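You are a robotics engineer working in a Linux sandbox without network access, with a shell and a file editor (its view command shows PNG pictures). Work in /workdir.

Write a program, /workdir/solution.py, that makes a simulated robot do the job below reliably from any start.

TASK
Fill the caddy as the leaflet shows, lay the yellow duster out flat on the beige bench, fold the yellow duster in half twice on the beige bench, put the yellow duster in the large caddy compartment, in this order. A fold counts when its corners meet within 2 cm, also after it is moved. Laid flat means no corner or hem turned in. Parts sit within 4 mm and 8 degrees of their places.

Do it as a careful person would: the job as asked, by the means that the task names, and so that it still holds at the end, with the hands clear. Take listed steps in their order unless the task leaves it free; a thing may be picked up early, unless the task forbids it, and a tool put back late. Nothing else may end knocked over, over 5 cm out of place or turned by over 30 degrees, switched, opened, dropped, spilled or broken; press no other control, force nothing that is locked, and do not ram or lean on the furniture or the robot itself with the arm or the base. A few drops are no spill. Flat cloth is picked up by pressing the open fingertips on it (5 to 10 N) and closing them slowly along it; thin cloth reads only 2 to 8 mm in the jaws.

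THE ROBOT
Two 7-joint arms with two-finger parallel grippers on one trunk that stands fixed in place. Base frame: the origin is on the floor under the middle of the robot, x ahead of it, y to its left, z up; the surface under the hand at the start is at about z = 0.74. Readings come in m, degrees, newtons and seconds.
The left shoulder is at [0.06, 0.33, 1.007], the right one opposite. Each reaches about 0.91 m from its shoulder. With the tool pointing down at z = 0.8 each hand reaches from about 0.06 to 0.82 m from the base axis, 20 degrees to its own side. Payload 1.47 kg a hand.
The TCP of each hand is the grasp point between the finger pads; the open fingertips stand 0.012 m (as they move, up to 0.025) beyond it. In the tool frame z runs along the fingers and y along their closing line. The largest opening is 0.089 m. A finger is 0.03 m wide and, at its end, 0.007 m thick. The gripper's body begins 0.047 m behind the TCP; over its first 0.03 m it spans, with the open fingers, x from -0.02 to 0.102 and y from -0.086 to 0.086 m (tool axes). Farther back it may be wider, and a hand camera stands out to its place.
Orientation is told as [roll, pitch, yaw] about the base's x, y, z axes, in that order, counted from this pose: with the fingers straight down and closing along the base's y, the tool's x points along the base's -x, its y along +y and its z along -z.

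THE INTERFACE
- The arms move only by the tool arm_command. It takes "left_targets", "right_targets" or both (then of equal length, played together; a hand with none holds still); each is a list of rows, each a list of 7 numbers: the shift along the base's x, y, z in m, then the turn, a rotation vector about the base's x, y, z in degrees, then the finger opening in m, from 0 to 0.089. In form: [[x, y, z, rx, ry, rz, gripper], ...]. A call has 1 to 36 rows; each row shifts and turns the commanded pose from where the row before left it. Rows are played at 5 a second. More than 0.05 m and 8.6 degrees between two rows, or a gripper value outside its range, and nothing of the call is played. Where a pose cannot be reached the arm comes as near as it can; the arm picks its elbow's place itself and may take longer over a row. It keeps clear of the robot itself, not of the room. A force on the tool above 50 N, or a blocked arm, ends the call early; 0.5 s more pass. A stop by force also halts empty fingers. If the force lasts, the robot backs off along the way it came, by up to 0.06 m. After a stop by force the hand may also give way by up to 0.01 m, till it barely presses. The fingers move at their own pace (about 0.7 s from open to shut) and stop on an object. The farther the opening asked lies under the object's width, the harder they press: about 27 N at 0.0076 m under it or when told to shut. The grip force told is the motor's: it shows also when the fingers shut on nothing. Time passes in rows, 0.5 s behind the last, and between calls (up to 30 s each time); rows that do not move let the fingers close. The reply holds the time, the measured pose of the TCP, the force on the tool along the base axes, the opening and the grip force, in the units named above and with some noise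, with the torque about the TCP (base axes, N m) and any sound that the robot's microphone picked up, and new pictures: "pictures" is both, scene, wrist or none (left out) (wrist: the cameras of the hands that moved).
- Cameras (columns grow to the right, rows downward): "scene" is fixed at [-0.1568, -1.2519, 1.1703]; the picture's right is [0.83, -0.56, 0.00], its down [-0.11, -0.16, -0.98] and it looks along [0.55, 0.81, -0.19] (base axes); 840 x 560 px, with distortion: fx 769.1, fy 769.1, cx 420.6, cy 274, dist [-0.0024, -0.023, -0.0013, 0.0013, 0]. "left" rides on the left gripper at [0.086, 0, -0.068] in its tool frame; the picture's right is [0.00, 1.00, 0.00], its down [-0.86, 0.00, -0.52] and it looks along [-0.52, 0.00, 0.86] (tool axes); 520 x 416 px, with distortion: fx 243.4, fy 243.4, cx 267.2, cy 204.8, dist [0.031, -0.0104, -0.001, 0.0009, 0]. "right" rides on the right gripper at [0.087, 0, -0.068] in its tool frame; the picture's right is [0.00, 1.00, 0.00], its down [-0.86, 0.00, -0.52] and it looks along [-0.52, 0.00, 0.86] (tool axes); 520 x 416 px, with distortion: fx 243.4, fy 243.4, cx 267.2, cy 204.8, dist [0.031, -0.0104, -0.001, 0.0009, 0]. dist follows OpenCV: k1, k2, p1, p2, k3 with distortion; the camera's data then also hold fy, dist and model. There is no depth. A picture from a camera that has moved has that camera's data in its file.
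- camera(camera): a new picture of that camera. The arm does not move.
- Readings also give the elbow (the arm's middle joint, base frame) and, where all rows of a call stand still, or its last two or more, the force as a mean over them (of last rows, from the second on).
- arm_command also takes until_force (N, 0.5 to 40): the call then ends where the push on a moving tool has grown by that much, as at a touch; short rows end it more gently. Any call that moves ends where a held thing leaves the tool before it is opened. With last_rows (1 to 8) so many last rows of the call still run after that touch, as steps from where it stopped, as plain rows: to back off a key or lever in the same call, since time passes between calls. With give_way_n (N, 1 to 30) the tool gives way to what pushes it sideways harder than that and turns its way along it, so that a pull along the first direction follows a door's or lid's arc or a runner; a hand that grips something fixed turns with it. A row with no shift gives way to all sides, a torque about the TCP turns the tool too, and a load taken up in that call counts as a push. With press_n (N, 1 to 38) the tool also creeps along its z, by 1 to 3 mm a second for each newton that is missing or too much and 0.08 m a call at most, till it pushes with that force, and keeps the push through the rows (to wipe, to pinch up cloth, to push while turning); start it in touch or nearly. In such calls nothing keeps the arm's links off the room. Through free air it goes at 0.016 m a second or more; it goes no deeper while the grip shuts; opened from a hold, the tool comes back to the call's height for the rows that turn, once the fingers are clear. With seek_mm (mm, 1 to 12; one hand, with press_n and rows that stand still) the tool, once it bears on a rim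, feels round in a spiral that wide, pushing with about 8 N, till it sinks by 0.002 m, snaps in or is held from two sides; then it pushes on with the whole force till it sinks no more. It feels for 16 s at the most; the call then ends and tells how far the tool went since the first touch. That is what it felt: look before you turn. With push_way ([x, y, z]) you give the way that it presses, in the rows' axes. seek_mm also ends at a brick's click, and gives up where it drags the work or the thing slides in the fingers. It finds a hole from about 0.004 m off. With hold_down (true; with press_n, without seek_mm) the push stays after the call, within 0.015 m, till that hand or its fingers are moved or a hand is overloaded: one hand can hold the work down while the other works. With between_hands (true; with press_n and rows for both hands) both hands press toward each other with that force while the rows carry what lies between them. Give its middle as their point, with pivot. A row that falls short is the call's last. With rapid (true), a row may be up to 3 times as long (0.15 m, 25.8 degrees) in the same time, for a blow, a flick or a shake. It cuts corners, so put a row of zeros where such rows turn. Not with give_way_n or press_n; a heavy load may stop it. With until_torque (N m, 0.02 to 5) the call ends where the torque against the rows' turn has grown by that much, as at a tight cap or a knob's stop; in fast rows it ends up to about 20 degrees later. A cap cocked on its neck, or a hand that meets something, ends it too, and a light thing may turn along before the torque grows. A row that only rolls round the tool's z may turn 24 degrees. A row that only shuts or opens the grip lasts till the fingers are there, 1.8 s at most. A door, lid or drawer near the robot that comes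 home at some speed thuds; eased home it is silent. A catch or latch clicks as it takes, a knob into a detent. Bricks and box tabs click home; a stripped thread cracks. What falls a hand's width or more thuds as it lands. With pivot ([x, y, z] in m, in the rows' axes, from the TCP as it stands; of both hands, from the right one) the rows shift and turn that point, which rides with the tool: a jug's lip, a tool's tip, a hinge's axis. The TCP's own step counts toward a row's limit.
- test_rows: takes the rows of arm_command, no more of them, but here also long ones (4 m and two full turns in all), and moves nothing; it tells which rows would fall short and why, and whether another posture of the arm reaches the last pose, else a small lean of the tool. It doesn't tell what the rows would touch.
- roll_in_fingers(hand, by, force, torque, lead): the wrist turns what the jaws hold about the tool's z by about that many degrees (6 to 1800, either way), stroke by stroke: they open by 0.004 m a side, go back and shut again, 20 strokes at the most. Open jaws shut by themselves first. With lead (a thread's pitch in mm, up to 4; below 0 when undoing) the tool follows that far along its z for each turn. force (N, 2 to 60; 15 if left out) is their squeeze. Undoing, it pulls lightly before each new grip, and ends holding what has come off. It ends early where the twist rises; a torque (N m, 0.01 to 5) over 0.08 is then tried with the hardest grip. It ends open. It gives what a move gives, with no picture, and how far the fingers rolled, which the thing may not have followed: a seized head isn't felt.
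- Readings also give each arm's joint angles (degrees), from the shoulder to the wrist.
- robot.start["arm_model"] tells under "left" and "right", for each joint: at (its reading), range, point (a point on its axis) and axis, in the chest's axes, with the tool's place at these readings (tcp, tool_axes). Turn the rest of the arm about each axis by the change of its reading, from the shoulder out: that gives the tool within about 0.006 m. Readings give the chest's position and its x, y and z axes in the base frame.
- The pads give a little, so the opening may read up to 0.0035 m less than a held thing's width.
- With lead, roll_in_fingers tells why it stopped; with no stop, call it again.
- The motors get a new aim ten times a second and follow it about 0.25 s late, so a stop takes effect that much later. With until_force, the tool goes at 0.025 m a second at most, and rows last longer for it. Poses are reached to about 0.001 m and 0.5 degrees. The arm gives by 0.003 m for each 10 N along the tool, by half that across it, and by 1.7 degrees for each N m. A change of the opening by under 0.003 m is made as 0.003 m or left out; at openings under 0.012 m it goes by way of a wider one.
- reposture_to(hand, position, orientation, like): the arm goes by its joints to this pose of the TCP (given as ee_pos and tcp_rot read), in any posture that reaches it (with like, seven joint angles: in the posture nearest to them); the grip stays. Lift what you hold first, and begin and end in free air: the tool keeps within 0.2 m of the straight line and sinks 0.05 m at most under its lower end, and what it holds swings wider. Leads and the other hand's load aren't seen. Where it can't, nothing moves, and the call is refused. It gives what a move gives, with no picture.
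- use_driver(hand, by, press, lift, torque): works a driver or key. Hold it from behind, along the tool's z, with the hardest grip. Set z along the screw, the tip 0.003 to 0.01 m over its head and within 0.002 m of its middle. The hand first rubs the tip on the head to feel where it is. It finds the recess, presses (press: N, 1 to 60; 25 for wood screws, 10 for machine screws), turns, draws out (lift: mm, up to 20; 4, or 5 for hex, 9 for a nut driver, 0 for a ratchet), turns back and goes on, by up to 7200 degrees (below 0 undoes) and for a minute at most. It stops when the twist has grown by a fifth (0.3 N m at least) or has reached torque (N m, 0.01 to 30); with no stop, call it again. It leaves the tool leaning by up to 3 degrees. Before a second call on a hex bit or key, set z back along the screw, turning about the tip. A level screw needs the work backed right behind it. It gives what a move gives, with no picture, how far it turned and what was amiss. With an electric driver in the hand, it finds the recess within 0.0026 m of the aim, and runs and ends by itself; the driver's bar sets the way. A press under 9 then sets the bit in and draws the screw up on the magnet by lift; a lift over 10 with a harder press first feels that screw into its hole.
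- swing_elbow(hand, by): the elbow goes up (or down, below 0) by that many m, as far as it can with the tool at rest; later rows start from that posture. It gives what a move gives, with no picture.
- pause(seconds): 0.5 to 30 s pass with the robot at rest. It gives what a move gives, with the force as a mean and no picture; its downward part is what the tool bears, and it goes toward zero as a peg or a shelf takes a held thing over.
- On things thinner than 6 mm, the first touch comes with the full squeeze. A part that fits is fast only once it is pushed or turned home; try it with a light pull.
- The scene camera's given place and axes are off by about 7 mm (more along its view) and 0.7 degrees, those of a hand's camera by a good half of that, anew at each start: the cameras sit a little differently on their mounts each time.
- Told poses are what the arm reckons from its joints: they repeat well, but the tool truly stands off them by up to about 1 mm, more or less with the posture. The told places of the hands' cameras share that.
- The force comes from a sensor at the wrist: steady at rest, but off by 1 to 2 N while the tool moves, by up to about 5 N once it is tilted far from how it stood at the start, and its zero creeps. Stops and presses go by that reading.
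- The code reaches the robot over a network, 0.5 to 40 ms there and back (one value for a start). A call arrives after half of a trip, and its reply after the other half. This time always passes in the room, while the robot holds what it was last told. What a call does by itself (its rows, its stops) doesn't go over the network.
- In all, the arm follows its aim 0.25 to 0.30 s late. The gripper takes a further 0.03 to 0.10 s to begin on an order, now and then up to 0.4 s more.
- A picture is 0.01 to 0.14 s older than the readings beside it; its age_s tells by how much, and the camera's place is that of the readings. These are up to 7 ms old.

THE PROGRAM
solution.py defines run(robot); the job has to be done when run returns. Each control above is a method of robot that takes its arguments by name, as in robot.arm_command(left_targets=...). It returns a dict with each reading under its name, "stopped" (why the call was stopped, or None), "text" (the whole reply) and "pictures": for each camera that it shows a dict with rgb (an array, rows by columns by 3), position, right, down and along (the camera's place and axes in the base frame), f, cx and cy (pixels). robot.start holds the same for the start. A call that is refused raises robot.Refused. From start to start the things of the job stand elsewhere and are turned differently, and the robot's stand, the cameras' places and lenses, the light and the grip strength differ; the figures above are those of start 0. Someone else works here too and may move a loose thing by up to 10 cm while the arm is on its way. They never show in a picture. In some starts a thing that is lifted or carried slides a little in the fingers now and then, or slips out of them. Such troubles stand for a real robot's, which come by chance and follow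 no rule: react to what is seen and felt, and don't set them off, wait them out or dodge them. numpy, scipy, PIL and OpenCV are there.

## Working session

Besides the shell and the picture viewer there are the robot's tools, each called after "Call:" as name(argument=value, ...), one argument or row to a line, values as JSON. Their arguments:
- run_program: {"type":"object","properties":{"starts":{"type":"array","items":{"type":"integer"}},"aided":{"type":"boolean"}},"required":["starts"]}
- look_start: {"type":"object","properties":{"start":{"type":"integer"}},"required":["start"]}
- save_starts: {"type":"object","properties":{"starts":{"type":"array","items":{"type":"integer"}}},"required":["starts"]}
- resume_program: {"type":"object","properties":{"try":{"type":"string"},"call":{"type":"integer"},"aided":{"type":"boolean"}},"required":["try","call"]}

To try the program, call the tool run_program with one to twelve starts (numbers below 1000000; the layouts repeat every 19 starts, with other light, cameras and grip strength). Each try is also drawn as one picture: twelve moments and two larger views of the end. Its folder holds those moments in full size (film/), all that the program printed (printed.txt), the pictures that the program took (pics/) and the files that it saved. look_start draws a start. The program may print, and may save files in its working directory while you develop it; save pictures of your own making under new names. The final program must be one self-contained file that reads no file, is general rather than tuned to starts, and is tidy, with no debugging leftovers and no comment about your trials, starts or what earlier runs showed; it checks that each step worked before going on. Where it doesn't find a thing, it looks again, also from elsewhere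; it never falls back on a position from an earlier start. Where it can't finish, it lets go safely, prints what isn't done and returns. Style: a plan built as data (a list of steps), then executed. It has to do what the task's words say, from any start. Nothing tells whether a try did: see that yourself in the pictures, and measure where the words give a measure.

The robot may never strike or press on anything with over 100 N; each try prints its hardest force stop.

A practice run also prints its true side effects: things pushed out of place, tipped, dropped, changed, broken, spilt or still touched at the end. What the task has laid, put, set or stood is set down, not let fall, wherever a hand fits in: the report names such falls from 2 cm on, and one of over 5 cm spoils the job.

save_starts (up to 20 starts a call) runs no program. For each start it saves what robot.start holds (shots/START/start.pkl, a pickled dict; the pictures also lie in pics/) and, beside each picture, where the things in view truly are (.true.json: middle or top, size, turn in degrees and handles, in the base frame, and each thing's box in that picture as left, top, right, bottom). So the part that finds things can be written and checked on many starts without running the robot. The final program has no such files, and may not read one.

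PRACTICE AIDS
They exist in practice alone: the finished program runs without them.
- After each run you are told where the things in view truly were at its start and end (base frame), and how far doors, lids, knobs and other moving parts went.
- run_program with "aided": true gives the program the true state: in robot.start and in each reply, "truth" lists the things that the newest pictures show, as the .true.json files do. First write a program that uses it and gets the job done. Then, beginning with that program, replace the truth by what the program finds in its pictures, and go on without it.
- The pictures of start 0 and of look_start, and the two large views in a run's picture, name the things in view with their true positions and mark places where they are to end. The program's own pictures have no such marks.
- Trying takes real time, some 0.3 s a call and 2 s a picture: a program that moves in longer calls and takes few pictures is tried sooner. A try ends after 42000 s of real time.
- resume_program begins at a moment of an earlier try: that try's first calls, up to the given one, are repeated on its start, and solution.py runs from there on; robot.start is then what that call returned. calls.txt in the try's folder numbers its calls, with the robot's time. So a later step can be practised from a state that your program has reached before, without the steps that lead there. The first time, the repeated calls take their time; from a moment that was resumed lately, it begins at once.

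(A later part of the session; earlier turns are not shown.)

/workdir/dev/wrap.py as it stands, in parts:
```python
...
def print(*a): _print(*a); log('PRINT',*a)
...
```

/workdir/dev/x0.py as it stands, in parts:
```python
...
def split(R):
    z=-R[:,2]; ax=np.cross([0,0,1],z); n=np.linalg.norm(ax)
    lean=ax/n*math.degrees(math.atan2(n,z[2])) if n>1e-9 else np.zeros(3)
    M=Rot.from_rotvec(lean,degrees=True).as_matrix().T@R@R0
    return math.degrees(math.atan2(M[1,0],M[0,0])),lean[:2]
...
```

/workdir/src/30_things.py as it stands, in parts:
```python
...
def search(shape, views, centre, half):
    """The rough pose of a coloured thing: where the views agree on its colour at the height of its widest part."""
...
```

View /workdir/viz/m.png

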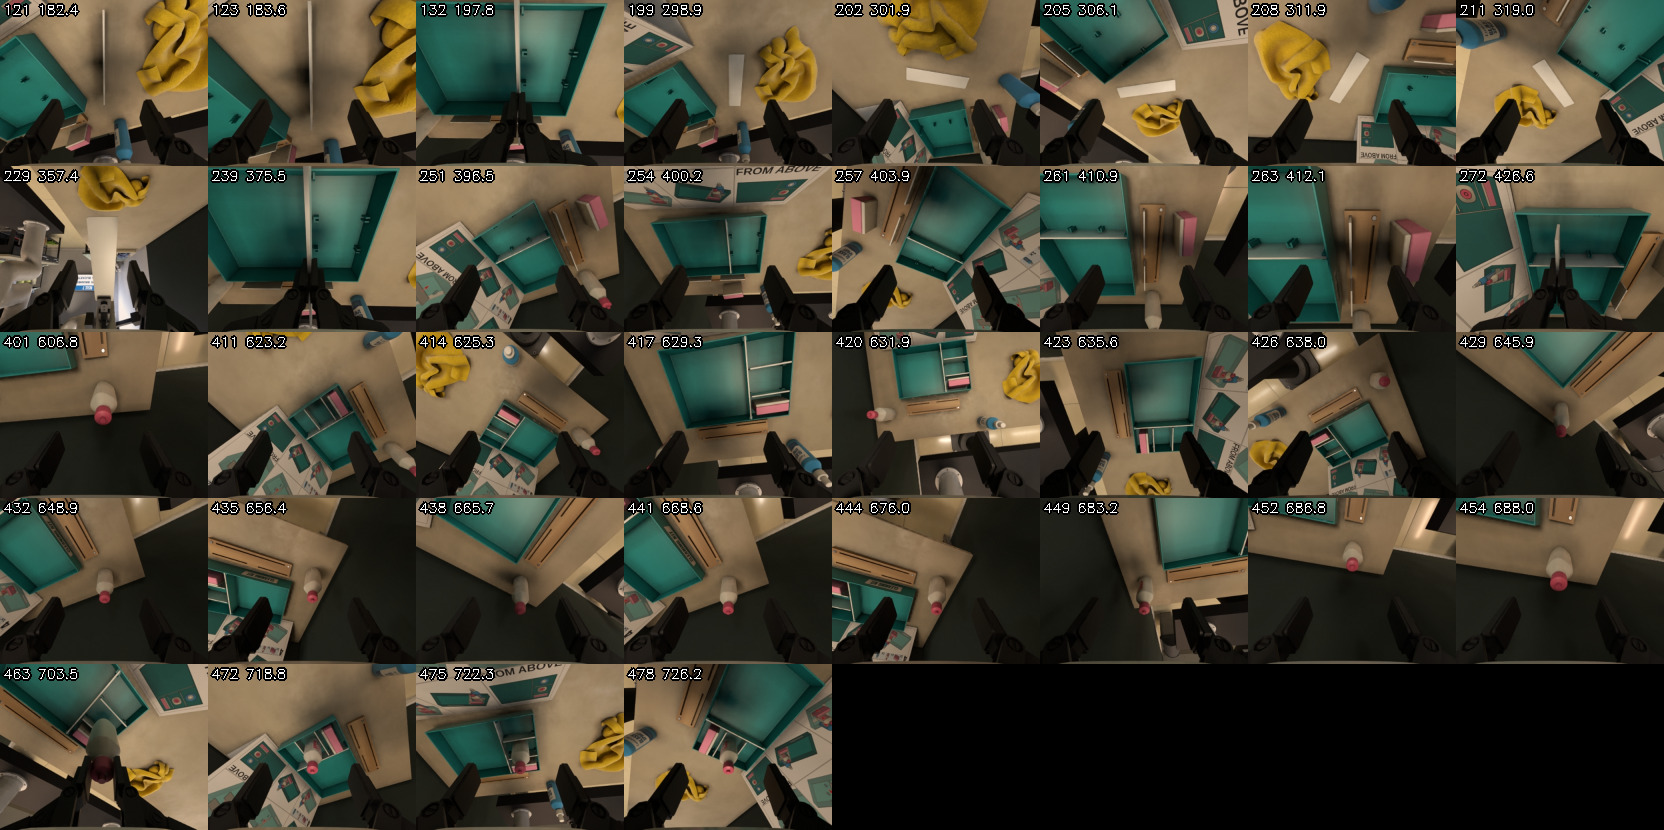

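```bash
cd /workdir && grep -n camera runs/136_start655/calls.txt | sed -n 8,13p; cat > solution.py <<'EOF'
def run(robot):
    s = robot.start
    r = robot.pause(seconds=0.5)
    print(r["left_ee_pos"], r["left_tcp_rot"], r["left_wrist_force"], r["left_torque"], r["left_grip_width"], r["left_grip_force"])
    for t in robot.camera(camera="left")["truth"]:
        if t["name"] in ("caddy", "long divider"):
            print({k: v for k, v in t.items() if k in ("name", "centre", "yaw", "tilt")})
EOF
```

```text
23:23 26.9 s camera
27:27 31.9 s camera
29:29 33.1 s camera
38:38 46.8 s camera
105:105 154.1 s camera
108:108 157.0 s camera
```

Call:
resume_program(
  try="136_start655",
  call=42,
  aided=true,
)

```text
start 655: the program ran to its end; ended at 56 s after 2 calls; force stops 0; side effects: kit long is still touched; picture: runs/137_start655/film.png
truly, at the start (base frame, m): caddy middle [0.562, 0.346, 0.765], turned -89.0 degrees; long divider middle [0.394, 0.36, 0.765], turned -90.0 degrees; short divider middle [0.429, 0.426, 0.765], turned -90.0 degrees; short divider middle [0.429, 0.294, 0.765], turned -90.0 degrees; glass spray bottle middle [0.318, 0.144, 0.816], turned 154.0 degrees; cream cleaner bottle middle [0.401, 0.561, 0.811], turned 145.0 degrees; pink sponge middle [0.344, 0.295, 0.77], turned -81.0 degrees; yellow duster middle [0.504, -0.068, 0.756], its own corners [[0.578, -0.021, 0.741], [0.619, -0.115, 0.741], [0.399, -0.081, 0.741], [0.487, 0.032, 0.741]], 36% lying open; beige bench top [0.58, -0.33, 0.74], turned -90.0 degrees; large caddy compartment top [0.561, 0.4, 0.743], turned -89.0 degrees; leaflet middle [0.784, 0.344, 0.873], turned -91.0 degrees
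truly, at the end (base frame, m): caddy middle [0.562, 0.346, 0.765], turned -89.0 degrees; long divider middle [0.563, 0.3, 0.788], turned -179.0 degrees; short divider middle [0.429, 0.426, 0.765], turned -90.0 degrees; short divider middle [0.429, 0.294, 0.765], turned -90.0 degrees; glass spray bottle middle [0.318, 0.144, 0.816], turned 154.0 degrees; cream cleaner bottle middle [0.401, 0.561, 0.811], turned 145.0 degrees; pink sponge middle [0.344, 0.295, 0.77], turned -81.0 degrees; yellow duster middle [0.504, -0.068, 0.756], its own corners [[0.578, -0.021, 0.741], [0.619, -0.115, 0.741], [0.399, -0.081, 0.741], [0.487, 0.032, 0.741]], 36% lying open; beige bench top [0.58, -0.33, 0.74], turned -90.0 degrees; large caddy compartment top [0.561, 0.4, 0.743], turned -89.0 degrees; leaflet middle [0.784, 0.344, 0.873], turned -91.0 degrees
[0.5747, 0.3001, 0.8238] [-0.2, 0.0, -178.8] [-0.1, 0.5, -0.1] [-0.03, 0.0, -0.03] 0.0028 25.9
{'name': 'caddy', 'centre': [0.562, 0.346, 0.765], 'yaw': -89.0, 'tilt': 0}
{'name': 'long divider', 'centre': [0.563, 0.3, 0.788], 'yaw': -179.0, 'tilt': 0}
```

Call:
resume_program(
  try="136_start655",
  call=135,
  aided=true,
)

```text
start 655: the program ran to its end; ended at 206 s after 2 calls; force stops 0; side effects: none; picture: runs/138_start655/film.png
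truly, at the start (base frame, m): caddy middle [0.562, 0.346, 0.765], turned -89.0 degrees; long divider middle [0.394, 0.36, 0.765], turned -90.0 degrees; short divider middle [0.429, 0.426, 0.765], turned -90.0 degrees; short divider middle [0.429, 0.294, 0.765], turned -90.0 degrees; glass spray bottle middle [0.318, 0.144, 0.816], turned 154.0 degrees; cream cleaner bottle middle [0.401, 0.561, 0.811], turned 145.0 degrees; pink sponge middle [0.344, 0.295, 0.77], turned -81.0 degrees; yellow duster middle [0.504, -0.068, 0.756], its own corners [[0.578, -0.021, 0.741], [0.619, -0.115, 0.741], [0.399, -0.081, 0.741], [0.487, 0.032, 0.741]], 36% lying open; beige bench top [0.58, -0.33, 0.74], turned -90.0 degrees; large caddy compartment top [0.561, 0.4, 0.743], turned -89.0 degrees; leaflet middle [0.784, 0.344, 0.873], turned -91.0 degrees
truly, at the end (base frame, m): caddy middle [0.562, 0.348, 0.765], turned -89.0 degrees; long divider middle [0.537, 0.074, 0.741], turned 154.0 degrees; short divider middle [0.429, 0.426, 0.765], turned -90.0 degrees; short divider middle [0.429, 0.294, 0.765], turned -90.0 degrees; glass spray bottle middle [0.318, 0.144, 0.816], turned 154.0 degrees; cream cleaner bottle middle [0.401, 0.561, 0.811], turned 145.0 degrees; pink sponge middle [0.344, 0.295, 0.77], turned -81.0 degrees; yellow duster middle [0.504, -0.068, 0.756], its own corners [[0.578, -0.021, 0.741], [0.619, -0.115, 0.741], [0.399, -0.081, 0.741], [0.487, 0.032, 0.741]], 36% lying open; beige bench top [0.58, -0.33, 0.74], turned -90.0 degrees; large caddy compartment top [0.561, 0.402, 0.743], turned -89.0 degrees; leaflet middle [0.784, 0.344, 0.873], turned -91.0 degrees
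[0.5632, 0.3021, 0.8238] [0.1, -0.2, -179.2] [-0.1, 0.1, -0.1] [-0.02, -0.02, 0.01] 0.0 23.7
{'name': 'caddy', 'centre': [0.562, 0.348, 0.765], 'yaw': -89.0, 'tilt': 0}
{'name': 'long divider', 'centre': [0.537, 0.074, 0.741], 'yaw': 154.0, 'tilt': 90}
```

```bash
cd /workdir && cp solution.py dev/probe_solution.py && cp solution_136.py solution.py
```

```text
(no output)
```

```bash
cd /workdir && grep -H '^INHAND' runs/*/log.txt | grep -E ' (down|blocked) ' | python -c "
import sys,re
for l in sys.stdin:
    m=re.search(r'runs/(\S+)/log.txt:INHAND (.*) (down|blocked) \[(.*)\] yaw (\S+) tilt (\S+)',l); v=[float(x) for x in m[4].split()]
    if abs(v[2])>5 or m[3]=='blocked': print(m[1],m[2],m[3],v,m[5],m[6])
" | head -70; sed -n 38,104p runs/136_start655/calls.txt | awk '{printf "%s:%s ",$1,$2}'; echo; sed -n 132,198p runs/136_start655/calls.txt | awk '{printf "%s:%s ",$1,$2}'
```

```text
062_start103 long divider down [1.1, 0.5, 6.5] 0 0
062_start107 far short divider down [0.3, -0.0, 5.2] 0 0
062_start107 glass spray down [2.1, -0.8, 10.0] -3 2
065_start133 long divider down [-1.6, 0.4, 5.3] 0 2
065_start133 far short divider blocked [0.6, 0.2, 23.5] 0 0
065_start137 long divider down [0.1, 0.3, 5.2] 0 4
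065_start137 near short divider blocked [-0.6, 0.4, 18.1] 0 0
066_start150 sponge down [-4.5, -0.3, 5.7] 0 9
066_start151 near short divider blocked [1.0, 0.0, 4.2] 180 1
066_start151 near short divider blocked [-1.1, -0.5, 0.7] 180 0
066_start151 near short divider down [-0.4, -0.5, 5.3] -180 0
066_start151 near short divider blocked [-0.5, -0.6, 1.2] 180 0
066_start151 near short divider blocked [-0.5, 0.5, 1.1] 0 0
066_start152 far short divider down [1.8, 1.8, 15.8] -178 19
066_start154 far short divider down [-0.7, -0.1, 5.2] 0 0
067_start152 glass spray down [16.3, 0.5, -7.2] 95 86
067_start157 long divider blocked [0.5, -0.7, 0.7] 0 180
067_start157 long divider blocked [1.7, -0.9, 0.3] -180 180
067_start157 long divider blocked [-3.0, -0.3, -0.3] -180 179
067_start157 long divider blocked [0.5, -1.1, 0.0] 180 179
067_start157 long divider blocked [-0.8, -1.0, 0.8] -180 180
067_start157 long divider blocked [-2.2, -1.1, 0.9] 0 180
067_start157 long divider blocked [-2.2, -0.7, 0.3] -180 180
067_start157 long divider blocked [-2.3, -1.3, -0.2] 180 180
067_start157 long divider blocked [-1.4, -0.3, -0.1] 180 180
067_start157 long divider blocked [-1.9, -0.3, -0.9] 180 179
067_start157 long divider blocked [2.0, -0.7, 0.1] -180 180
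067_start157 near short divider down [23.6, -0.4, 26.7] 0 176
067_start157 near short divider blocked [3.5, 0.0, 0.5] 0 180
067_start157 near short divider blocked [-5.7, -0.1, -1.2] -180 179
072_start153 near short divider blocked [10.8, -0.4, -1.2] 180 0
072_start159 long divider blocked [0.2, -0.6, 0.3] 0 0
072_start159 long divider down [0.3, -1.1, 6.9] 0 0
072_start159 near short divider blocked [-1.4, -0.3, 4.6] 180 180
072_start159 near short divider blocked [-1.2, -0.5, 0.7] 0 180
072_start159 near short divider down [-0.8, -1.2, 5.9] 0 180
072_start159 near short divider blocked [-1.9, -0.3, -0.9] 0 180
072_start159 near short divider blocked [-1.6, 0.3, 0.7] -180 180
072_start159 near short divider blocked [-1.7, -0.1, 0.1] 0 179
072_start159 near short divider blocked [-1.7, -0.5, 0.8] 0 180
072_start159 near short divider blocked [-1.6, 0.0, 0.9] 0 179
072_start159 near short divider blocked [-2.4, -0.6, 0.3] -180 180
072_start159 near short divider blocked [-2.1, 0.0, 0.7] 0 180
072_start159 near short divider blocked [-2.2, 0.1, 0.4] 0 180
072_start159 near short divider blocked [2.3, -0.7, -0.3] 0 180
072_start159 near short divider blocked [-2.5, -0.1, 4.8] 0 180
072_start161 near short divider blocked [-0.5, -0.2, -0.1] 0 180
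072_start161 near short divider blocked [-0.5, 0.5, 0.9] 0 180
072_start161 near short divider blocked [-1.3, -0.2, -0.6] 0 180
072_start161 near short divider blocked [-0.6, -0.5, -0.3] 180 180
072_start161 near short divider blocked [-0.5, -0.4, 0.2] 180 180
074_start156 near short divider down [-0.9, -0.4, 7.3] 0 7
074_start156 near short divider blocked [7.1, -0.2, -8.6] 0 7
074_start156 near short divider down [15.0, 21.1, 40.6] 0 104
084_start405 far short divider down [0.0, 0.2, 5.4] 0 1
084_start405 cream cleaner down [1.1, 0.7, 6.5] 5 1
084_start408 long divider down [-1.0, -0.8, 5.1] 0 1
084_start408 far short divider blocked [-0.2, 0.3, 19.7] 0 0
084_start408 far short divider down [0.4, -1.1, 19.7] 0 0
084_start409 sponge down [-1.2, 0.4, 5.7] -1 0
087_start342 sponge down [-1.4, 0.3, 5.5] 0 1
087_start429 long divider blocked [-0.3, 0.1, 3.0] 0 3
087_start433 long divider blocked [-1.8, -0.3, 6.0] 180 6
087_start433 long divider down [-2.5, -0.1, 5.6] 180 6
087_start433 long divider blocked [-1.6, -0.5, 2.4] 0 1
087_start435 cream cleaner down [-0.2, -0.8, 6.7] 2 0
087_start436 sponge down [-1.3, -0.5, 8.0] 0 0
089_start508 far short divider blocked [-0.8, 1.2, 22.6] 0 1
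089_start510 long divider down [-1.9, 0.3, 6.0] 0 0
089_start510 near short divider blocked [0.3, -0.2, 23.5] 0 1
38:46.8 39:47.8 40:48.6 41:54.2 42:54.9 43:57.7 44:58.5 45:60.7 46:61.5 47:62.4 48:65.2 49:65.9 50:68.7 51:69.4 52:71.7 53:72.5 54:73.2 55:76.0 56:76.8 57:79.5 58:80.2 59:82.4 60:83.1 61:84.0 62:86.8 63:87.5 64:90.2 65:91.0 66:93.3 67:94.1 68:94.9 69:97.6 70:98.4 71:101.1 72:101.8 73:104.2 74:105.0 75:105.8 76:108.5 77:109.3 78:112.0 79:112.8 80:115.1 81:115.9 82:116.7 83:119.4 84:120.2 85:123.0 86:123.8 87:125.9 88:126.7 89:128.5 90:129.4 91:130.6 92:132.6 93:134.4 94:135.1 95:140.8 96:142.5 97:143.9 98:145.6 99:147.2 100:148.7 101:150.1 102:151.9 103:153.3 104:154.1 
132:197.8 133:198.8 134:199.6 135:205.2 136:206.0 137:208.3 138:209.1 139:211.3 140:212.1 141:212.9 142:215.8 143:216.6 144:218.8 145:219.6 146:221.6 147:222.4 148:223.2 149:225.9 150:226.7 151:228.9 152:229.7 153:231.9 154:232.6 155:233.4 156:236.2 157:236.9 158:239.1 159:239.9 160:241.9 161:242.7 162:243.4 163:246.4 164:247.2 165:249.5 166:250.2 167:252.4 168:253.2 169:253.9 170:256.7 171:257.5 172:259.8 173:260.6 174:262.7 175:263.5 176:264.2 177:267.0 178:267.8 179:270.1 180:270.9 181:273.1 182:273.8 183:275.6 184:276.6 185:277.7 186:279.1 187:280.0 188:280.8 189:285.7 190:287.5 191:288.8 192:290.6 193:292.1 194:293.7 195:295.1 196:296.8 197:298.1 198:298.9 
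```

```bash
cd /workdir && python - <<'EOF'
import glob,re
for f in sorted(glob.glob('runs/*/log.txt')):
    hs=[]
    for l in open(f):
        if l.startswith('DOWN'):
            m=re.search(r'\) (-?[\d.e-]+)',l); hs.append(round(float(m[1])*1000) if m else None)
        elif l.startswith('INHAND'):
            if ' blocked ' in l or (' down ' in l and len(hs)>1 and any(h is not None and 16<=h<27 for h in hs)):
                if 'tilt 18' not in l and 'tilt 17' not in l or min(hs or [99])<27: print(f[5:17],re.sub(r' +',' ',l[7:].split(' w ')[0]).replace(' divider',''),hs)
            hs=[]
EOF
```

```text
065_start133 far short blocked [ 0.6 0.2 23.5] yaw 0 tilt 0 [None, None, None, None, None, None, None, None, None, None, None, None, None, None, None, None, None, None, None, None, None]
065_start137 near short blocked [-0.6 0.4 18.1] yaw 0 tilt 0 [None, None, None, None, None, None, None, None, None, None, None, None, None, None, None, None, None, None, None, None, None]
066_start151 near short blocked [1. 0. 4.2] yaw 180 tilt 1 [None, None, None, None, None, None, None]
066_start151 near short blocked [-1.1 -0.5 0.7] yaw 180 tilt 0 [None, None, None, None, None, None, None]
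066_start151 near short blocked [-0.5 -0.6 1.2] yaw 180 tilt 0 [None, None, None, None, None, None, None]
066_start151 near short blocked [-0.5 0.5 1.1] yaw 0 tilt 0 [None, None, None, None, None, None, None]Traceback (most recent call last):
  File "<stdin>", line 9, in <module>
TypeError: '<' not supported between instances of 'NoneType' and 'NoneType'
```

```bash
cd /workdir && grep -h '^DOWN' runs/066_start151/log.txt | sed -n 3,4p; python - <<'EOF'
import glob,re
for f in sorted(glob.glob('runs/*/log.txt')):
    hs=[]
    for l in open(f):
        if l.startswith('DOWN'):
            m=re.search(r'\) (-?[\d.e-]+)',l) or re.search(r'divider \S+ (-?[\d.e-]+)',l)
            if m: hs.append(round(float(m[1])*1000))
        elif l.startswith('INHAND'):
            if ' blocked ' in l or (' down ' in l and len(hs)>1 and any(16<=h<27 for h in hs)):
                if 'tilt 18' not in l and 'tilt 17' not in l or min(hs or [99])<27: print(f[5:17],re.sub(r' +',' ',l[7:].split(' w ')[0]).replace(' divider',''),hs[:12])
            hs=[]
EOF
```

```text
DOWN far short divider 0 0 0 0.0049 [-0.02, 0.04, -0.03]
DOWN far short divider 0 0 0 0.0056 [0.05, 0.08, -0.03]
065_start133 far short blocked [ 0.6 0.2 23.5] yaw 0 tilt 0 [0, 0, 0, 700, -700, 0, 0, 800, 800, -800, -800, 800]
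065_start137 near short blocked [-0.6 0.4 18.1] yaw 0 tilt 0 [0, 0, 0, 700, -700, 0, 0, 800, 800, -800, -800, 800]
066_start151 near short blocked [1. 0. 4.2] yaw 180 tilt 1 [0, 0, 0, 700, -700, 0, 0]
066_start151 near short blocked [-1.1 -0.5 0.7] yaw 180 tilt 0 [0, 0, 0, 700, -700, 0, 0]
066_start151 near short blocked [-0.5 -0.6 1.2] yaw 180 tilt 0 [0, 0, 0, 700, -700, 0, 0]
066_start151 near short blocked [-0.5 0.5 1.1] yaw 0 tilt 0 [0, 0, 0, 700, -700, 0, 0]
067_start157 long blocked [ 0.5 -0.7 0.7] yaw 0 tilt 180 [0, 0, 0, 700, -700, 0, 0]
067_start157 long blocked [ 1.7 -0.9 0.3] yaw -180 tilt 180 [0, 0, 0, 700, -700, 0, 0]
067_start157 long blocked [-3. -0.3 -0.3] yaw -180 tilt 179 [0, 0, 0, 700, -700, 0, 0]
067_start157 long blocked [ 0.5 -1.1 0. ] yaw 180 tilt 179 [0, 0, 0, 700, -700, 0, 0]
067_start157 long blocked [-0.8 -1. 0.8] yaw -180 tilt 180 [0, 0, 0, 700, -700, 0, 0]
067_start157 long blocked [-2.2 -1.1 0.9] yaw 0 tilt 180 [0, 0, 0, 700, -700, 0, 0]
067_start157 long blocked [-2.2 -0.7 0.3] yaw -180 tilt 180 [0, 0, 0, 700, -700, 0, 0]
067_start157 long blocked [-2.3 -1.3 -0.2] yaw 180 tilt 180 [0, 0, 0, 700, -700, 0, 0]
067_start157 long blocked [-1.4 -0.3 -0.1] yaw 180 tilt 180 [0, 0, 0, 700, -700, 0, 0]
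067_start157 long blocked [-1.9 -0.3 -0.9] yaw 180 tilt 179 [0, 0, 0, 700, -700, 0, 0]
067_start157 long blocked [ 2. -0.7 0.1] yaw -180 tilt 180 [0, 0, 0, 700, -700, 0, 0]
067_start157 near short blocked [3.5 0. 0.5] yaw 0 tilt 180 [0, 0, 0, 700, -700, 0, 0]
067_start157 near short blocked [-5.7 -0.1 -1.2] yaw -180 tilt 179 [0, 0, 0, 700, -700, 0, 0]
072_start153 near short blocked [10.8 -0.4 -1.2] yaw 180 tilt 0 [0, 0, 0, 700, -700, 0, 0]
072_start159 long blocked [ 0.2 -0.6 0.3] yaw 0 tilt 0 [0, 0, 0, 700, -700, 0, 0]
072_start159 near short blocked [-1.4 -0.3 4.6] yaw 180 tilt 180 [0, 0, 0, 700, -700, 0, 0]
072_start159 near short blocked [-1.2 -0.5 0.7] yaw 0 tilt 180 [0, 0, 0, 700, -700, 0, 0]
072_start159 near short blocked [-1.9 -0.3 -0.9] yaw 0 tilt 180 [0, 0, 0, 700, -700, 0, 0]
072_start159 near short blocked [-1.6 0.3 0.7] yaw -180 tilt 180 [0, 0, 0, 700, -700, 0, 0]
072_start159 near short blocked [-1.7 -0.1 0.1] yaw 0 tilt 179 [0, 0, 0, 700, -700, 0, 0]
072_start159 near short blocked [-1.7 -0.5 0.8] yaw 0 tilt 180 [0, 0, 0, 700, -700, 0, 0]
072_start159 near short blocked [-1.6 0. 0.9] yaw 0 tilt 179 [0, 0, 0, 700, -700, 0, 0]
072_start159 near short blocked [-2.4 -0.6 0.3] yaw -180 tilt 180 [0, 0, 0, 700, -700, 0, 0]
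072_start159 near short blocked [-2.1 0. 0.7] yaw 0 tilt 180 [0, 0, 0, 700, -700, 0, 0]
072_start159 near short blocked [-2.2 0.1 0.4] yaw 0 tilt 180 [0, 0, 0, 700, -700, 0, 0]
072_start159 near short blocked [ 2.3 -0.7 -0.3] yaw 0 tilt 180 [0, 0, 0, 700, -700, 0, 0]
072_start159 near short blocked [-2.5 -0.1 4.8] yaw 0 tilt 180 [0, 0, 0, 700, -700, 0, 0]
072_start161 near short blocked [-0.5 -0.2 -0.1] yaw 0 tilt 180 [0, 0, 0, 700, -700, 0, 0]
072_start161 near short blocked [-0.5 0.5 0.9] yaw 0 tilt 180 [0, 0, 0, 700, -700, 0, 0]
072_start161 near short blocked [-1.3 -0.2 -0.6] yaw 0 tilt 180 [0, 0, 0, 700, -700, 0, 0]
072_start161 near short blocked [-0.6 -0.5 -0.3] yaw 180 tilt 180 [0, 0, 0, 700, -700, 0, 0]
072_start161 near short blocked [-0.5 -0.4 0.2] yaw 180 tilt 180 [0, 0, 0, 700, -700, 0, 0]
074_start156 near short blocked [ 7.1 -0.2 -8.6] yaw 0 tilt 7 [34, 34, 34, 34, 34, 34, 34]
084_start403 near short down [-0.3 0.9 -1. ] yaw 0 tilt 0 [20, 0]
084_start408 far short blocked [-0.2 0.3 19.7] yaw 0 tilt 0 [20, 21, 20, 20, 20, 20, 20]
087_start429 long blocked [-0.3 0.1 3. ] yaw 0 tilt 3 [23, 24, 25, 22, 41, 19, 41]
087_start433 long blocked [-1.8 -0.3 6. ] yaw 180 tilt 6 [42, 42, 42, 43, 42, 42, 42]
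087_start433 long blocked [-1.6 -0.5 2.4] yaw 0 tilt 1 [43, 43, 44, 46, 46, 48, 47, 50, 47, 44, 46, 46]
089_start508 far short blocked [-0.8 1.2 22.6] yaw 0 tilt 1 [24, 24, 23, 24, 24, 24, 24]
089_start510 near short blocked [ 0.3 -0.2 23.5] yaw 0 tilt 1 [45, 45, 25, 24, 25, 25, 25, 24, 25]
089_start511 far short blocked [ 0.7 -1.3 24.4] yaw 0 tilt 4 [25, 25, 25, 25, 25, 28, 30]
089_start520 near short blocked [ 1.1 -0.6 6. ] yaw 0 tilt 3 [21, 21, 21, 21, 21, 25, 29]
090_start522 near short blocked [ 1.3 0.5 -1.2] yaw -180 tilt 179 [18, 20, 20, 21, 20, 20, 20]
090_start522 near short blocked [-1.1 1. 0.5] yaw -180 tilt 180 [22, 22, 21, 22, 22, 22, 22]
090_start524 long blocked [0. 0.6 3.8] yaw 0 tilt 4 [30, 35, 33, 32, 33, 33, 33]
090_start529 far short blocked [ 0.1 -0.5 -1.1] yaw 0 tilt 0 [44, 44, 44, 44, 44, 44, 44, 44, 44, 44, 44, 44]
090_start529 near short blocked [-8. -0.2 -0.7] yaw 0 tilt 0 [47, 46, 47, 46, 47, 46, 46, 46, 46, 46, 46, 46]
091_start546 sponge blocked [-0.8 -0.3 1.4] yaw 0 tilt 2 []
093_start547 glass spray blocked [ 0.8 0.7 -0.2] yaw -3 tilt 0 []
093_start549 long blocked [0.3 0.8 4.6] yaw 0 tilt 2 [23, 43, 22, 44, 18, 43, 24]
093_start554 near short down [-1.4 1.2 0.1] yaw 0 tilt 0 [21, 21, 1]
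110_start584 sponge blocked [-1.8 -1. 0.8] yaw 0 tilt 1 []
110_start589 long blocked [-0.8 -0.5 8.5] yaw 0 tilt 2 [18, 14, 44, 18, 20, 19, 16]
120_start603 far short blocked [ 2.2 -0.4 6.6] yaw 0 tilt 4 [25, 24, 23, 22, 24, 25, 23]
120_start603 far short down [-0.1 0. 0.4] yaw -180 tilt 0 [21, 1]
120_start603 near short down [-0.4 -0.4 1. ] yaw 0 tilt 0 [21, 21, 2]
121_start604 near short blocked [-6.3 -0.3 0.7] yaw -1 tilt 1 [23, 23, 23, 23, 23, 23, 22]
```

```bash
cd /workdir && cmp solution.py runs/136_start655/solution.py && echo "unchanged final build"
```

```text
unchanged final build
```

Call:
run_program(
  starts=[660,661,662,663,664,665,666,667,668,669],
)

```text
start 660: the program ran to its end; ended at 758 s after 476 calls; force stops 0; side effects: none; picture: runs/139_start660/film.png
truly, at the start (base frame, m): caddy middle [0.52, 0.46, 0.765], turned -90.0 degrees; long divider middle [0.344, 0.46, 0.765], turned -90.0 degrees; short divider middle [0.379, 0.526, 0.765], turned -90.0 degrees; short divider middle [0.379, 0.394, 0.765], turned -90.0 degrees; glass spray bottle middle [0.273, 0.223, 0.816], turned -165.0 degrees; cream cleaner bottle middle [0.338, 0.665, 0.811], turned -159.0 degrees; pink sponge middle [0.282, 0.423, 0.77], turned 104.0 degrees; yellow duster middle [0.482, 0.012, 0.755], its own corners [[0.55, 0.06, 0.743], [0.588, -0.022, 0.741], [0.362, -0.095, 0.744], [0.442, 0.159, 0.741]], 44% lying open; beige bench top [0.53, -0.23, 0.74], turned -90.0 degrees; large caddy compartment top [0.52, 0.514, 0.743], turned -90.0 degrees; leaflet middle [0.734, 0.46, 0.873], turned -90.0 degrees
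truly, at the end (base frame, m): caddy middle [0.52, 0.461, 0.765], turned -90.0 degrees; long divider middle [0.521, 0.415, 0.766], turned -180.0 degrees; short divider middle [0.487, 0.36, 0.766], turned -90.0 degrees; short divider middle [0.555, 0.36, 0.766], turned -90.0 degrees; glass spray bottle middle [0.589, 0.36, 0.82], turned -89.0 degrees; cream cleaner bottle middle [0.521, 0.361, 0.815], turned -89.0 degrees; pink sponge middle [0.454, 0.361, 0.774], turned -90.0 degrees; yellow duster middle [0.522, 0.516, 0.748], its own corners [[0.455, 0.589, 0.754], [0.456, 0.591, 0.752], [0.454, 0.588, 0.752], [0.45, 0.584, 0.745]], 27% lying open; beige bench top [0.53, -0.23, 0.74], turned -90.0 degrees; large caddy compartment top [0.52, 0.515, 0.743], turned -90.0 degrees; leaflet middle [0.734, 0.46, 0.873], turned -90.0 degrees
The job is done.

start 661: the program ran to its end; ended at 822 s after 501 calls; force stops 0; side effects: none; picture: runs/139_start661/film.png
truly, at the start (base frame, m): caddy middle [0.62, 0.41, 0.765], turned -90.0 degrees; long divider middle [0.444, 0.41, 0.765], turned -90.0 degrees; short divider middle [0.479, 0.476, 0.765], turned -90.0 degrees; short divider middle [0.479, 0.344, 0.765], turned -90.0 degrees; glass spray bottle middle [0.393, 0.277, 0.816], turned 11.0 degrees; cream cleaner bottle middle [0.452, 0.6, 0.811], turned 1.0 degrees; pink sponge middle [0.375, 0.454, 0.77], turned 114.0 degrees; yellow duster middle [0.498, -0.036, 0.755], its own corners [[0.552, 0.03, 0.745], [0.612, -0.047, 0.741], [0.406, -0.166, 0.741], [0.433, 0.079, 0.741]], 38% lying open; beige bench top [0.63, -0.28, 0.74], turned -90.0 degrees; large caddy compartment top [0.62, 0.464, 0.743], turned -90.0 degrees
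truly, at the end (base frame, m): caddy middle [0.621, 0.409, 0.765], turned -90.0 degrees; long divider middle [0.621, 0.363, 0.766], turned -180.0 degrees; short divider middle [0.587, 0.308, 0.766], turned -89.0 degrees; short divider middle [0.654, 0.308, 0.766], turned 90.0 degrees; glass spray bottle middle [0.689, 0.309, 0.82], turned -90.0 degrees; cream cleaner bottle middle [0.62, 0.309, 0.815], turned -89.0 degrees; pink sponge middle [0.552, 0.309, 0.774], turned -89.0 degrees; yellow duster middle [0.616, 0.468, 0.748], its own corners [[0.536, 0.534, 0.745], [0.542, 0.528, 0.75], [0.539, 0.535, 0.748], [0.538, 0.53, 0.747]], 27% lying open; beige bench top [0.63, -0.28, 0.74], turned -90.0 degrees; large caddy compartment top [0.62, 0.463, 0.743], turned -90.0 degrees
The job is done.

start 662: the program ran to its end; ended at 806 s after 481 calls; force stops 0; side effects: none; picture: runs/139_start662/film.png
truly, at the start (base frame, m): caddy middle [0.52, 0.51, 0.765], turned -90.0 degrees; long divider middle [0.344, 0.51, 0.765], turned -90.0 degrees; short divider middle [0.379, 0.576, 0.765], turned -90.0 degrees; short divider middle [0.379, 0.444, 0.765], turned -90.0 degrees; glass spray bottle middle [0.271, 0.252, 0.816], turned 86.0 degrees; cream cleaner bottle middle [0.278, 0.668, 0.811], turned -139.0 degrees; pink sponge middle [0.374, 0.703, 0.77], turned 97.0 degrees; yellow duster middle [0.469, 0.072, 0.756], its own corners [[0.544, 0.152, 0.741], [0.591, 0.053, 0.741], [0.354, 0.055, 0.743], [0.439, 0.182, 0.741]], 38% lying open; beige bench top [0.53, -0.18, 0.74], turned -90.0 degrees; large caddy compartment top [0.52, 0.564, 0.743], turned -90.0 degrees
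truly, at the end (base frame, m): caddy middle [0.52, 0.51, 0.765], turned -90.0 degrees; long divider middle [0.52, 0.464, 0.766], turned -180.0 degrees; short divider middle [0.486, 0.408, 0.766], turned -90.0 degrees; short divider middle [0.553, 0.409, 0.766], turned -90.0 degrees; glass spray bottle middle [0.587, 0.409, 0.82], turned -91.0 degrees; cream cleaner bottle middle [0.52, 0.409, 0.815], turned -92.0 degrees; pink sponge middle [0.452, 0.409, 0.774], turned -90.0 degrees; yellow duster middle [0.521, 0.567, 0.748], its own corners [[0.443, 0.634, 0.745], [0.449, 0.626, 0.755], [0.448, 0.637, 0.75], [0.445, 0.63, 0.747]], 27% lying open; large caddy compartment top [0.52, 0.564, 0.743], turned -90.0 degrees; folded blue t-shirt middle [0.38, -0.86, 0.771], turned -89.0 degrees; folded blue t-shirt middle [0.39, -0.855, 0.75], turned -91.0 degrees; leaflet middle [0.734, 0.51, 0.873], turned -90.0 degrees
The job is done.

start 663: the program ran to its end; ended at 732 s after 449 calls; force stops 0; side effects: none; picture: runs/139_start663/film.png
truly, at the start (base frame, m): caddy middle [0.513, 0.381, 0.765], turned -91.0 degrees; long divider middle [0.344, 0.36, 0.765], turned -90.0 degrees; short divider middle [0.379, 0.426, 0.765], turned -90.0 degrees; short divider middle [0.379, 0.294, 0.765], turned -90.0 degrees; glass spray bottle middle [0.29, 0.2, 0.816], turned 93.0 degrees; cream cleaner bottle middle [0.281, 0.456, 0.811], turned 11.0 degrees; pink sponge middle [0.293, 0.306, 0.77], turned -90.0 degrees; yellow duster middle [0.421, -0.046, 0.754], its own corners [[0.487, 0.004, 0.741], [0.531, -0.066, 0.748], [0.316, -0.07, 0.741], [0.348, 0.083, 0.741]], 41% lying open; beige bench top [0.53, -0.33, 0.74], turned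 -90.0 degrees; large caddy compartment top [0.514, 0.435, 0.743], turned -91.0 degrees; leaflet middle [0.736, 0.365, 0.873], turned -90.0 degrees
truly, at the end (base frame, m): caddy middle [0.513, 0.381, 0.765], turned -91.0 degrees; long divider middle [0.513, 0.335, 0.766], turned 179.0 degrees; short divider middle [0.478, 0.281, 0.766], turned 89.0 degrees; short divider middle [0.546, 0.279, 0.766], turned -91.0 degrees; glass spray bottle middle [0.58, 0.28, 0.82], turned -91.0 degrees; cream cleaner bottle middle [0.512, 0.281, 0.815], turned -90.0 degrees; pink sponge middle [0.444, 0.281, 0.774], turned -91.0 degrees; yellow duster middle [0.518, 0.439, 0.747], its own corners [[0.446, 0.506, 0.75], [0.447, 0.508, 0.748], [0.446, 0.508, 0.747], [0.447, 0.506, 0.745]], 26% lying open; beige bench top [0.53, -0.33, 0.74], turned -90.0 degrees; large caddy compartment top [0.514, 0.435, 0.743], turned -91.0 degrees; leaflet middle [0.736, 0.365, 0.873], turned -90.0 degrees
The job is done.

start 664: the program ran to its end; ended at 778 s after 458 calls; force stops 0; side effects: none; picture: runs/139_start664/film.png
truly, at the start (base frame, m): caddy middle [0.66, 0.4, 0.765], turned -88.0 degrees; long divider middle [0.494, 0.36, 0.765], turned -90.0 degrees; short divider middle [0.529, 0.426, 0.765], turned -90.0 degrees; short divider middle [0.529, 0.294, 0.765], turned -90.0 degrees; glass spray bottle middle [0.42, 0.34, 0.816], turned -147.0 degrees; cream cleaner bottle middle [0.502, 0.582, 0.811], turned 12.0 degrees; pink sponge middle [0.426, 0.461, 0.77], turned 109.0 degrees; yellow duster middle [0.647, -0.095, 0.753], its own corners [[0.719, -0.029, 0.741], [0.767, -0.117, 0.741], [0.55, -0.074, 0.741], [0.622, 0.025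, 0.743]], 37% lying open; beige bench top [0.68, -0.33, 0.74], turned -90.0 degrees; large caddy compartment top [0.658, 0.453, 0.743], turned -88.0 degrees
truly, at the end (base frame, m): caddy middle [0.662, 0.399, 0.765], turned -88.0 degrees; long divider middle [0.664, 0.353, 0.766], turned -178.0 degrees; short divider middle [0.632, 0.296, 0.766], turned 92.0 degrees; short divider middle [0.701, 0.299, 0.766], turned -88.0 degrees; glass spray bottle middle [0.734, 0.301, 0.82], turned -88.0 degrees; cream cleaner bottle middle [0.666, 0.299, 0.815], turned -88.0 degrees; pink sponge middle [0.599, 0.297, 0.774], turned -87.0 degrees; yellow duster middle [0.661, 0.46, 0.748], its own corners [[0.579, 0.52, 0.745], [0.585, 0.518, 0.752], [0.583, 0.526, 0.752], [0.579, 0.521, 0.747]], 27% lying open; beige bench top [0.68, -0.33, 0.74], turned -90.0 degrees; large caddy compartment top [0.66, 0.453, 0.743], turned -88.0 degrees
The job is done.

start 665: the program ran to its end; ended at 800 s after 476 calls; force stops 0; side effects: none; picture: runs/139_start665/film.png
truly, at the start (base frame, m): caddy middle [0.663, 0.255, 0.765], turned -90.0 degrees; long divider middle [0.494, 0.26, 0.765], turned -90.0 degrees; short divider middle [0.529, 0.326, 0.765], turned -90.0 degrees; short divider middle [0.529, 0.194, 0.765], turned -90.0 degrees; glass spray bottle middle [0.418, 0.305, 0.816], turned 104.0 degrees; cream cleaner bottle middle [0.545, 0.462, 0.811], turned -123.0 degrees; pink sponge middle [0.414, 0.114, 0.77], turned 27.0 degrees; yellow duster middle [0.604, -0.171, 0.756], its own corners [[0.657, -0.091, 0.742], [0.719, -0.166, 0.741], [0.494, -0.203, 0.741], [0.604, -0.07, 0.745]], 33% lying open; beige bench top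 [0.68, -0.43, 0.74], turned -90.0 degrees; large caddy compartment top [0.663, 0.309, 0.743], turned -90.0 degrees; leaflet middle [0.885, 0.236, 0.873], turned -89.0 degrees
truly, at the end (base frame, m): caddy middle [0.665, 0.255, 0.765], turned -90.0 degrees; long divider middle [0.665, 0.209, 0.766], turned 0.0 degrees; short divider middle [0.631, 0.154, 0.766], turned -90.0 degrees; short divider middle [0.698, 0.154, 0.766], turned -90.0 degrees; glass spray bottle middle [0.732, 0.157, 0.82], turned -92.0 degrees; cream cleaner bottle middle [0.666, 0.156, 0.815], turned -91.0 degrees; pink sponge middle [0.599, 0.155, 0.774], turned -90.0 degrees; yellow duster middle [0.662, 0.313, 0.748], its own corners [[0.584, 0.381, 0.745], [0.59, 0.378, 0.751], [0.588, 0.383, 0.748], [0.586, 0.379, 0.748]], 27% lying open; beige bench top [0.68, -0.43, 0.74], turned -90.0 degrees; large caddy compartment top [0.665, 0.309, 0.743], turned -90.0 degrees
The job is done.

start 666: the program ran to its end; ended at 799 s after 489 calls; force stops 0; side effects: none; picture: runs/139_start666/film.png
truly, at the start (base frame, m): caddy middle [0.52, 0.41, 0.765], turned -90.0 degrees; long divider middle [0.344, 0.41, 0.765], turned -90.0 degrees; short divider middle [0.379, 0.476, 0.765], turned -90.0 degrees; short divider middle [0.379, 0.344, 0.765], turned -90.0 degrees; glass spray bottle middle [0.267, 0.348, 0.816], turned -33.0 degrees; cream cleaner bottle middle [0.356, 0.6, 0.811], turned -24.0 degrees; pink sponge middle [0.293, 0.475, 0.77], turned -78.0 degrees; yellow duster middle [0.482, -0.068, 0.754], its own corners [[0.515, 0.018, 0.741], [0.594, -0.031, 0.745], [0.425, -0.221, 0.741], [0.361, 0.003, 0.741]], 40% lying open; beige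 bench top [0.53, -0.28, 0.74], turned -90.0 degrees; large caddy compartment top [0.52, 0.464, 0.743], turned -90.0 degrees; leaflet middle [0.734, 0.41, 0.873], turned -90.0 degrees
truly, at the end (base frame, m): caddy middle [0.52, 0.409, 0.765], turned -90.0 degrees; long divider middle [0.52, 0.363, 0.766], turned 180.0 degrees; short divider middle [0.486, 0.308, 0.766], turned -90.0 degrees; short divider middle [0.554, 0.308, 0.766], turned 90.0 degrees; glass spray bottle middle [0.589, 0.308, 0.82], turned -92.0 degrees; cream cleaner bottle middle [0.52, 0.309, 0.815], turned -92.0 degrees; pink sponge middle [0.453, 0.308, 0.774], turned -90.0 degrees; yellow duster middle [0.517, 0.469, 0.748], its own corners [[0.437, 0.533, 0.745], [0.443, 0.528, 0.751], [0.442, 0.536, 0.748], [0.438, 0.531, 0.747]], 27% lying open; beige bench top [0.53, -0.28, 0.74], turned -90.0 degrees; large caddy compartment top [0.521, 0.463, 0.743], turned -90.0 degrees; leaflet middle [0.734, 0.41, 0.873], turned -90.0 degrees
Looking again: the cream cleaner is not in the hand.
The job is done.

start 667: the program ran to its end; ended at 741 s after 450 calls; force stops 0; side effects: none; picture: runs/139_start667/film.png
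truly, at the start (base frame, m): caddy middle [0.67, 0.46, 0.765], turned -90.0 degrees; long divider middle [0.494, 0.46, 0.765], turned -90.0 degrees; short divider middle [0.529, 0.526, 0.765], turned -90.0 degrees; short divider middle [0.529, 0.394, 0.765], turned -90.0 degrees; glass spray bottle middle [0.426, 0.304, 0.816], turned 151.0 degrees; cream cleaner bottle middle [0.435, 0.617, 0.811], turned 155.0 degrees; pink sponge middle [0.424, 0.471, 0.77], turned -117.0 degrees; yellow duster middle [0.633, 0.038, 0.753], its own corners [[0.687, 0.105, 0.741], [0.752, 0.04, 0.741], [0.507, 0.006, 0.741], [0.592, 0.151, 0.741]], 39% lying open; beige bench top [0.68, -0.23, 0.74], turned -90.0 degrees; large caddy compartment top [0.67, 0.514, 0.743], turned -90.0 degrees
truly, at the end (base frame, m): caddy middle [0.672, 0.459, 0.765], turned -90.0 degrees; long divider middle [0.672, 0.413, 0.766], turned 180.0 degrees; short divider middle [0.638, 0.358, 0.766], turned -90.0 degrees; short divider middle [0.706, 0.358, 0.766], turned -90.0 degrees; glass spray bottle middle [0.741, 0.358, 0.82], turned -87.0 degrees; cream cleaner bottle middle [0.672, 0.36, 0.815], turned -91.0 degrees; pink sponge middle [0.605, 0.358, 0.774], turned -90.0 degrees; yellow duster middle [0.667, 0.518, 0.749], its own corners [[0.587, 0.582, 0.745], [0.595, 0.58, 0.75], [0.592, 0.587, 0.748], [0.59, 0.575, 0.747]], 27% lying open; beige bench top [0.68, -0.23, 0.74], turned -90.0 degrees; large caddy compartment top [0.672, 0.513, 0.743], turned -90.0 degrees
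The job is done.

start 668: the program ran to its end; ended at 678 s after 428 calls; force stops 0; side effects: none; picture: runs/139_start668/film.png
truly, at the start (base frame, m): caddy middle [0.561, 0.49, 0.765], turned -89.0 degrees; long divider middle [0.394, 0.46, 0.765], turned -90.0 degrees; short divider middle [0.429, 0.526, 0.765], turned -90.0 degrees; short divider middle [0.429, 0.394, 0.765], turned -90.0 degrees; glass spray bottle middle [0.333, 0.311, 0.816], turned -95.0 degrees; cream cleaner bottle middle [0.339, 0.668, 0.811], turned 144.0 degrees; pink sponge middle [0.331, 0.466, 0.77], turned -115.0 degrees; yellow duster middle [0.487, 0.067, 0.755], its own corners [[0.545, 0.135, 0.741], [0.602, 0.048, 0.741], [0.378, 0.067, 0.741], [0.434, 0.191, 0.741]], 37% lying open; beige bench top [0.58, -0.23, 0.74], turned -90.0 degrees; large caddy compartment top [0.56, 0.544, 0.743], turned -89.0 degrees
truly, at the end (base frame, m): caddy middle [0.562, 0.489, 0.765], turned -89.0 degrees; long divider middle [0.563, 0.443, 0.766], turned -179.0 degrees; short divider middle [0.53, 0.387, 0.766], turned -89.0 degrees; short divider middle [0.598, 0.388, 0.766], turned -88.0 degrees; glass spray bottle middle [0.633, 0.39, 0.82], turned -92.0 degrees; cream cleaner bottle middle [0.565, 0.389, 0.815], turned -87.0 degrees; pink sponge middle [0.497, 0.386, 0.774], turned -89.0 degrees; yellow duster middle [0.564, 0.546, 0.748], its own corners [[0.491, 0.616, 0.747], [0.495, 0.618, 0.747], [0.494, 0.616, 0.749], [0.491, 0.61, 0.745]], 26% lying open; beige bench top [0.58, -0.23, 0.74], turned -90.0 degrees; large caddy compartment top [0.56, 0.543, 0.743], turned -89.0 degrees
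The job is done.

start 669: the program ran to its end; ended at 785 s after 469 calls; force stops 0; side effects: none; picture: runs/139_start669/film.png
truly, at the start (base frame, m): caddy middle [0.615, 0.353, 0.765], turned -89.0 degrees; long divider middle [0.444, 0.36, 0.765], turned -90.0 degrees; short divider middle [0.479, 0.426, 0.765], turned -90.0 degrees; short divider middle [0.479, 0.294, 0.765], turned -90.0 degrees; glass spray bottle middle [0.37, 0.515, 0.816], turned 87.0 degrees; cream cleaner bottle middle [0.391, 0.382, 0.811], turned -74.0 degrees; pink sponge middle [0.375, 0.137, 0.77], turned 70.0 degrees; yellow duster middle [0.549, -0.036, 0.756], its own corners [[0.595, 0.041, 0.746], [0.668, -0.039, 0.741], [0.437, -0.073, 0.742], [0.49, 0.057, 0.741]], 34% lying open; beige bench top [0.63, -0.33, 0.74], turned -90.0 degrees; large caddy compartment top [0.614, 0.407, 0.743], turned -89.0 degrees; leaflet middle [0.834, 0.36, 0.873], turned -90.0 degrees
truly, at the end (base frame, m): caddy middle [0.616, 0.351, 0.765], turned -89.0 degrees; long divider middle [0.617, 0.305, 0.766], turned 1.0 degrees; short divider middle [0.583, 0.249, 0.766], turned 91.0 degrees; short divider middle [0.652, 0.25, 0.766], turned -89.0 degrees; glass spray bottle middle [0.685, 0.251, 0.82], turned -89.0 degrees; cream cleaner bottle middle [0.618, 0.25, 0.815], turned -90.0 degrees; pink sponge middle [0.549, 0.249, 0.774], turned -89.0 degrees; yellow duster middle [0.615, 0.411, 0.748], its own corners [[0.537, 0.475, 0.745], [0.542, 0.472, 0.75], [0.541, 0.474, 0.748], [0.538, 0.474, 0.747]], 27% lying open; beige bench top [0.63, -0.33, 0.74], turned -90.0 degrees; large caddy compartment top [0.615, 0.405, 0.743], turned -89.0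 degrees
The job is done.
```

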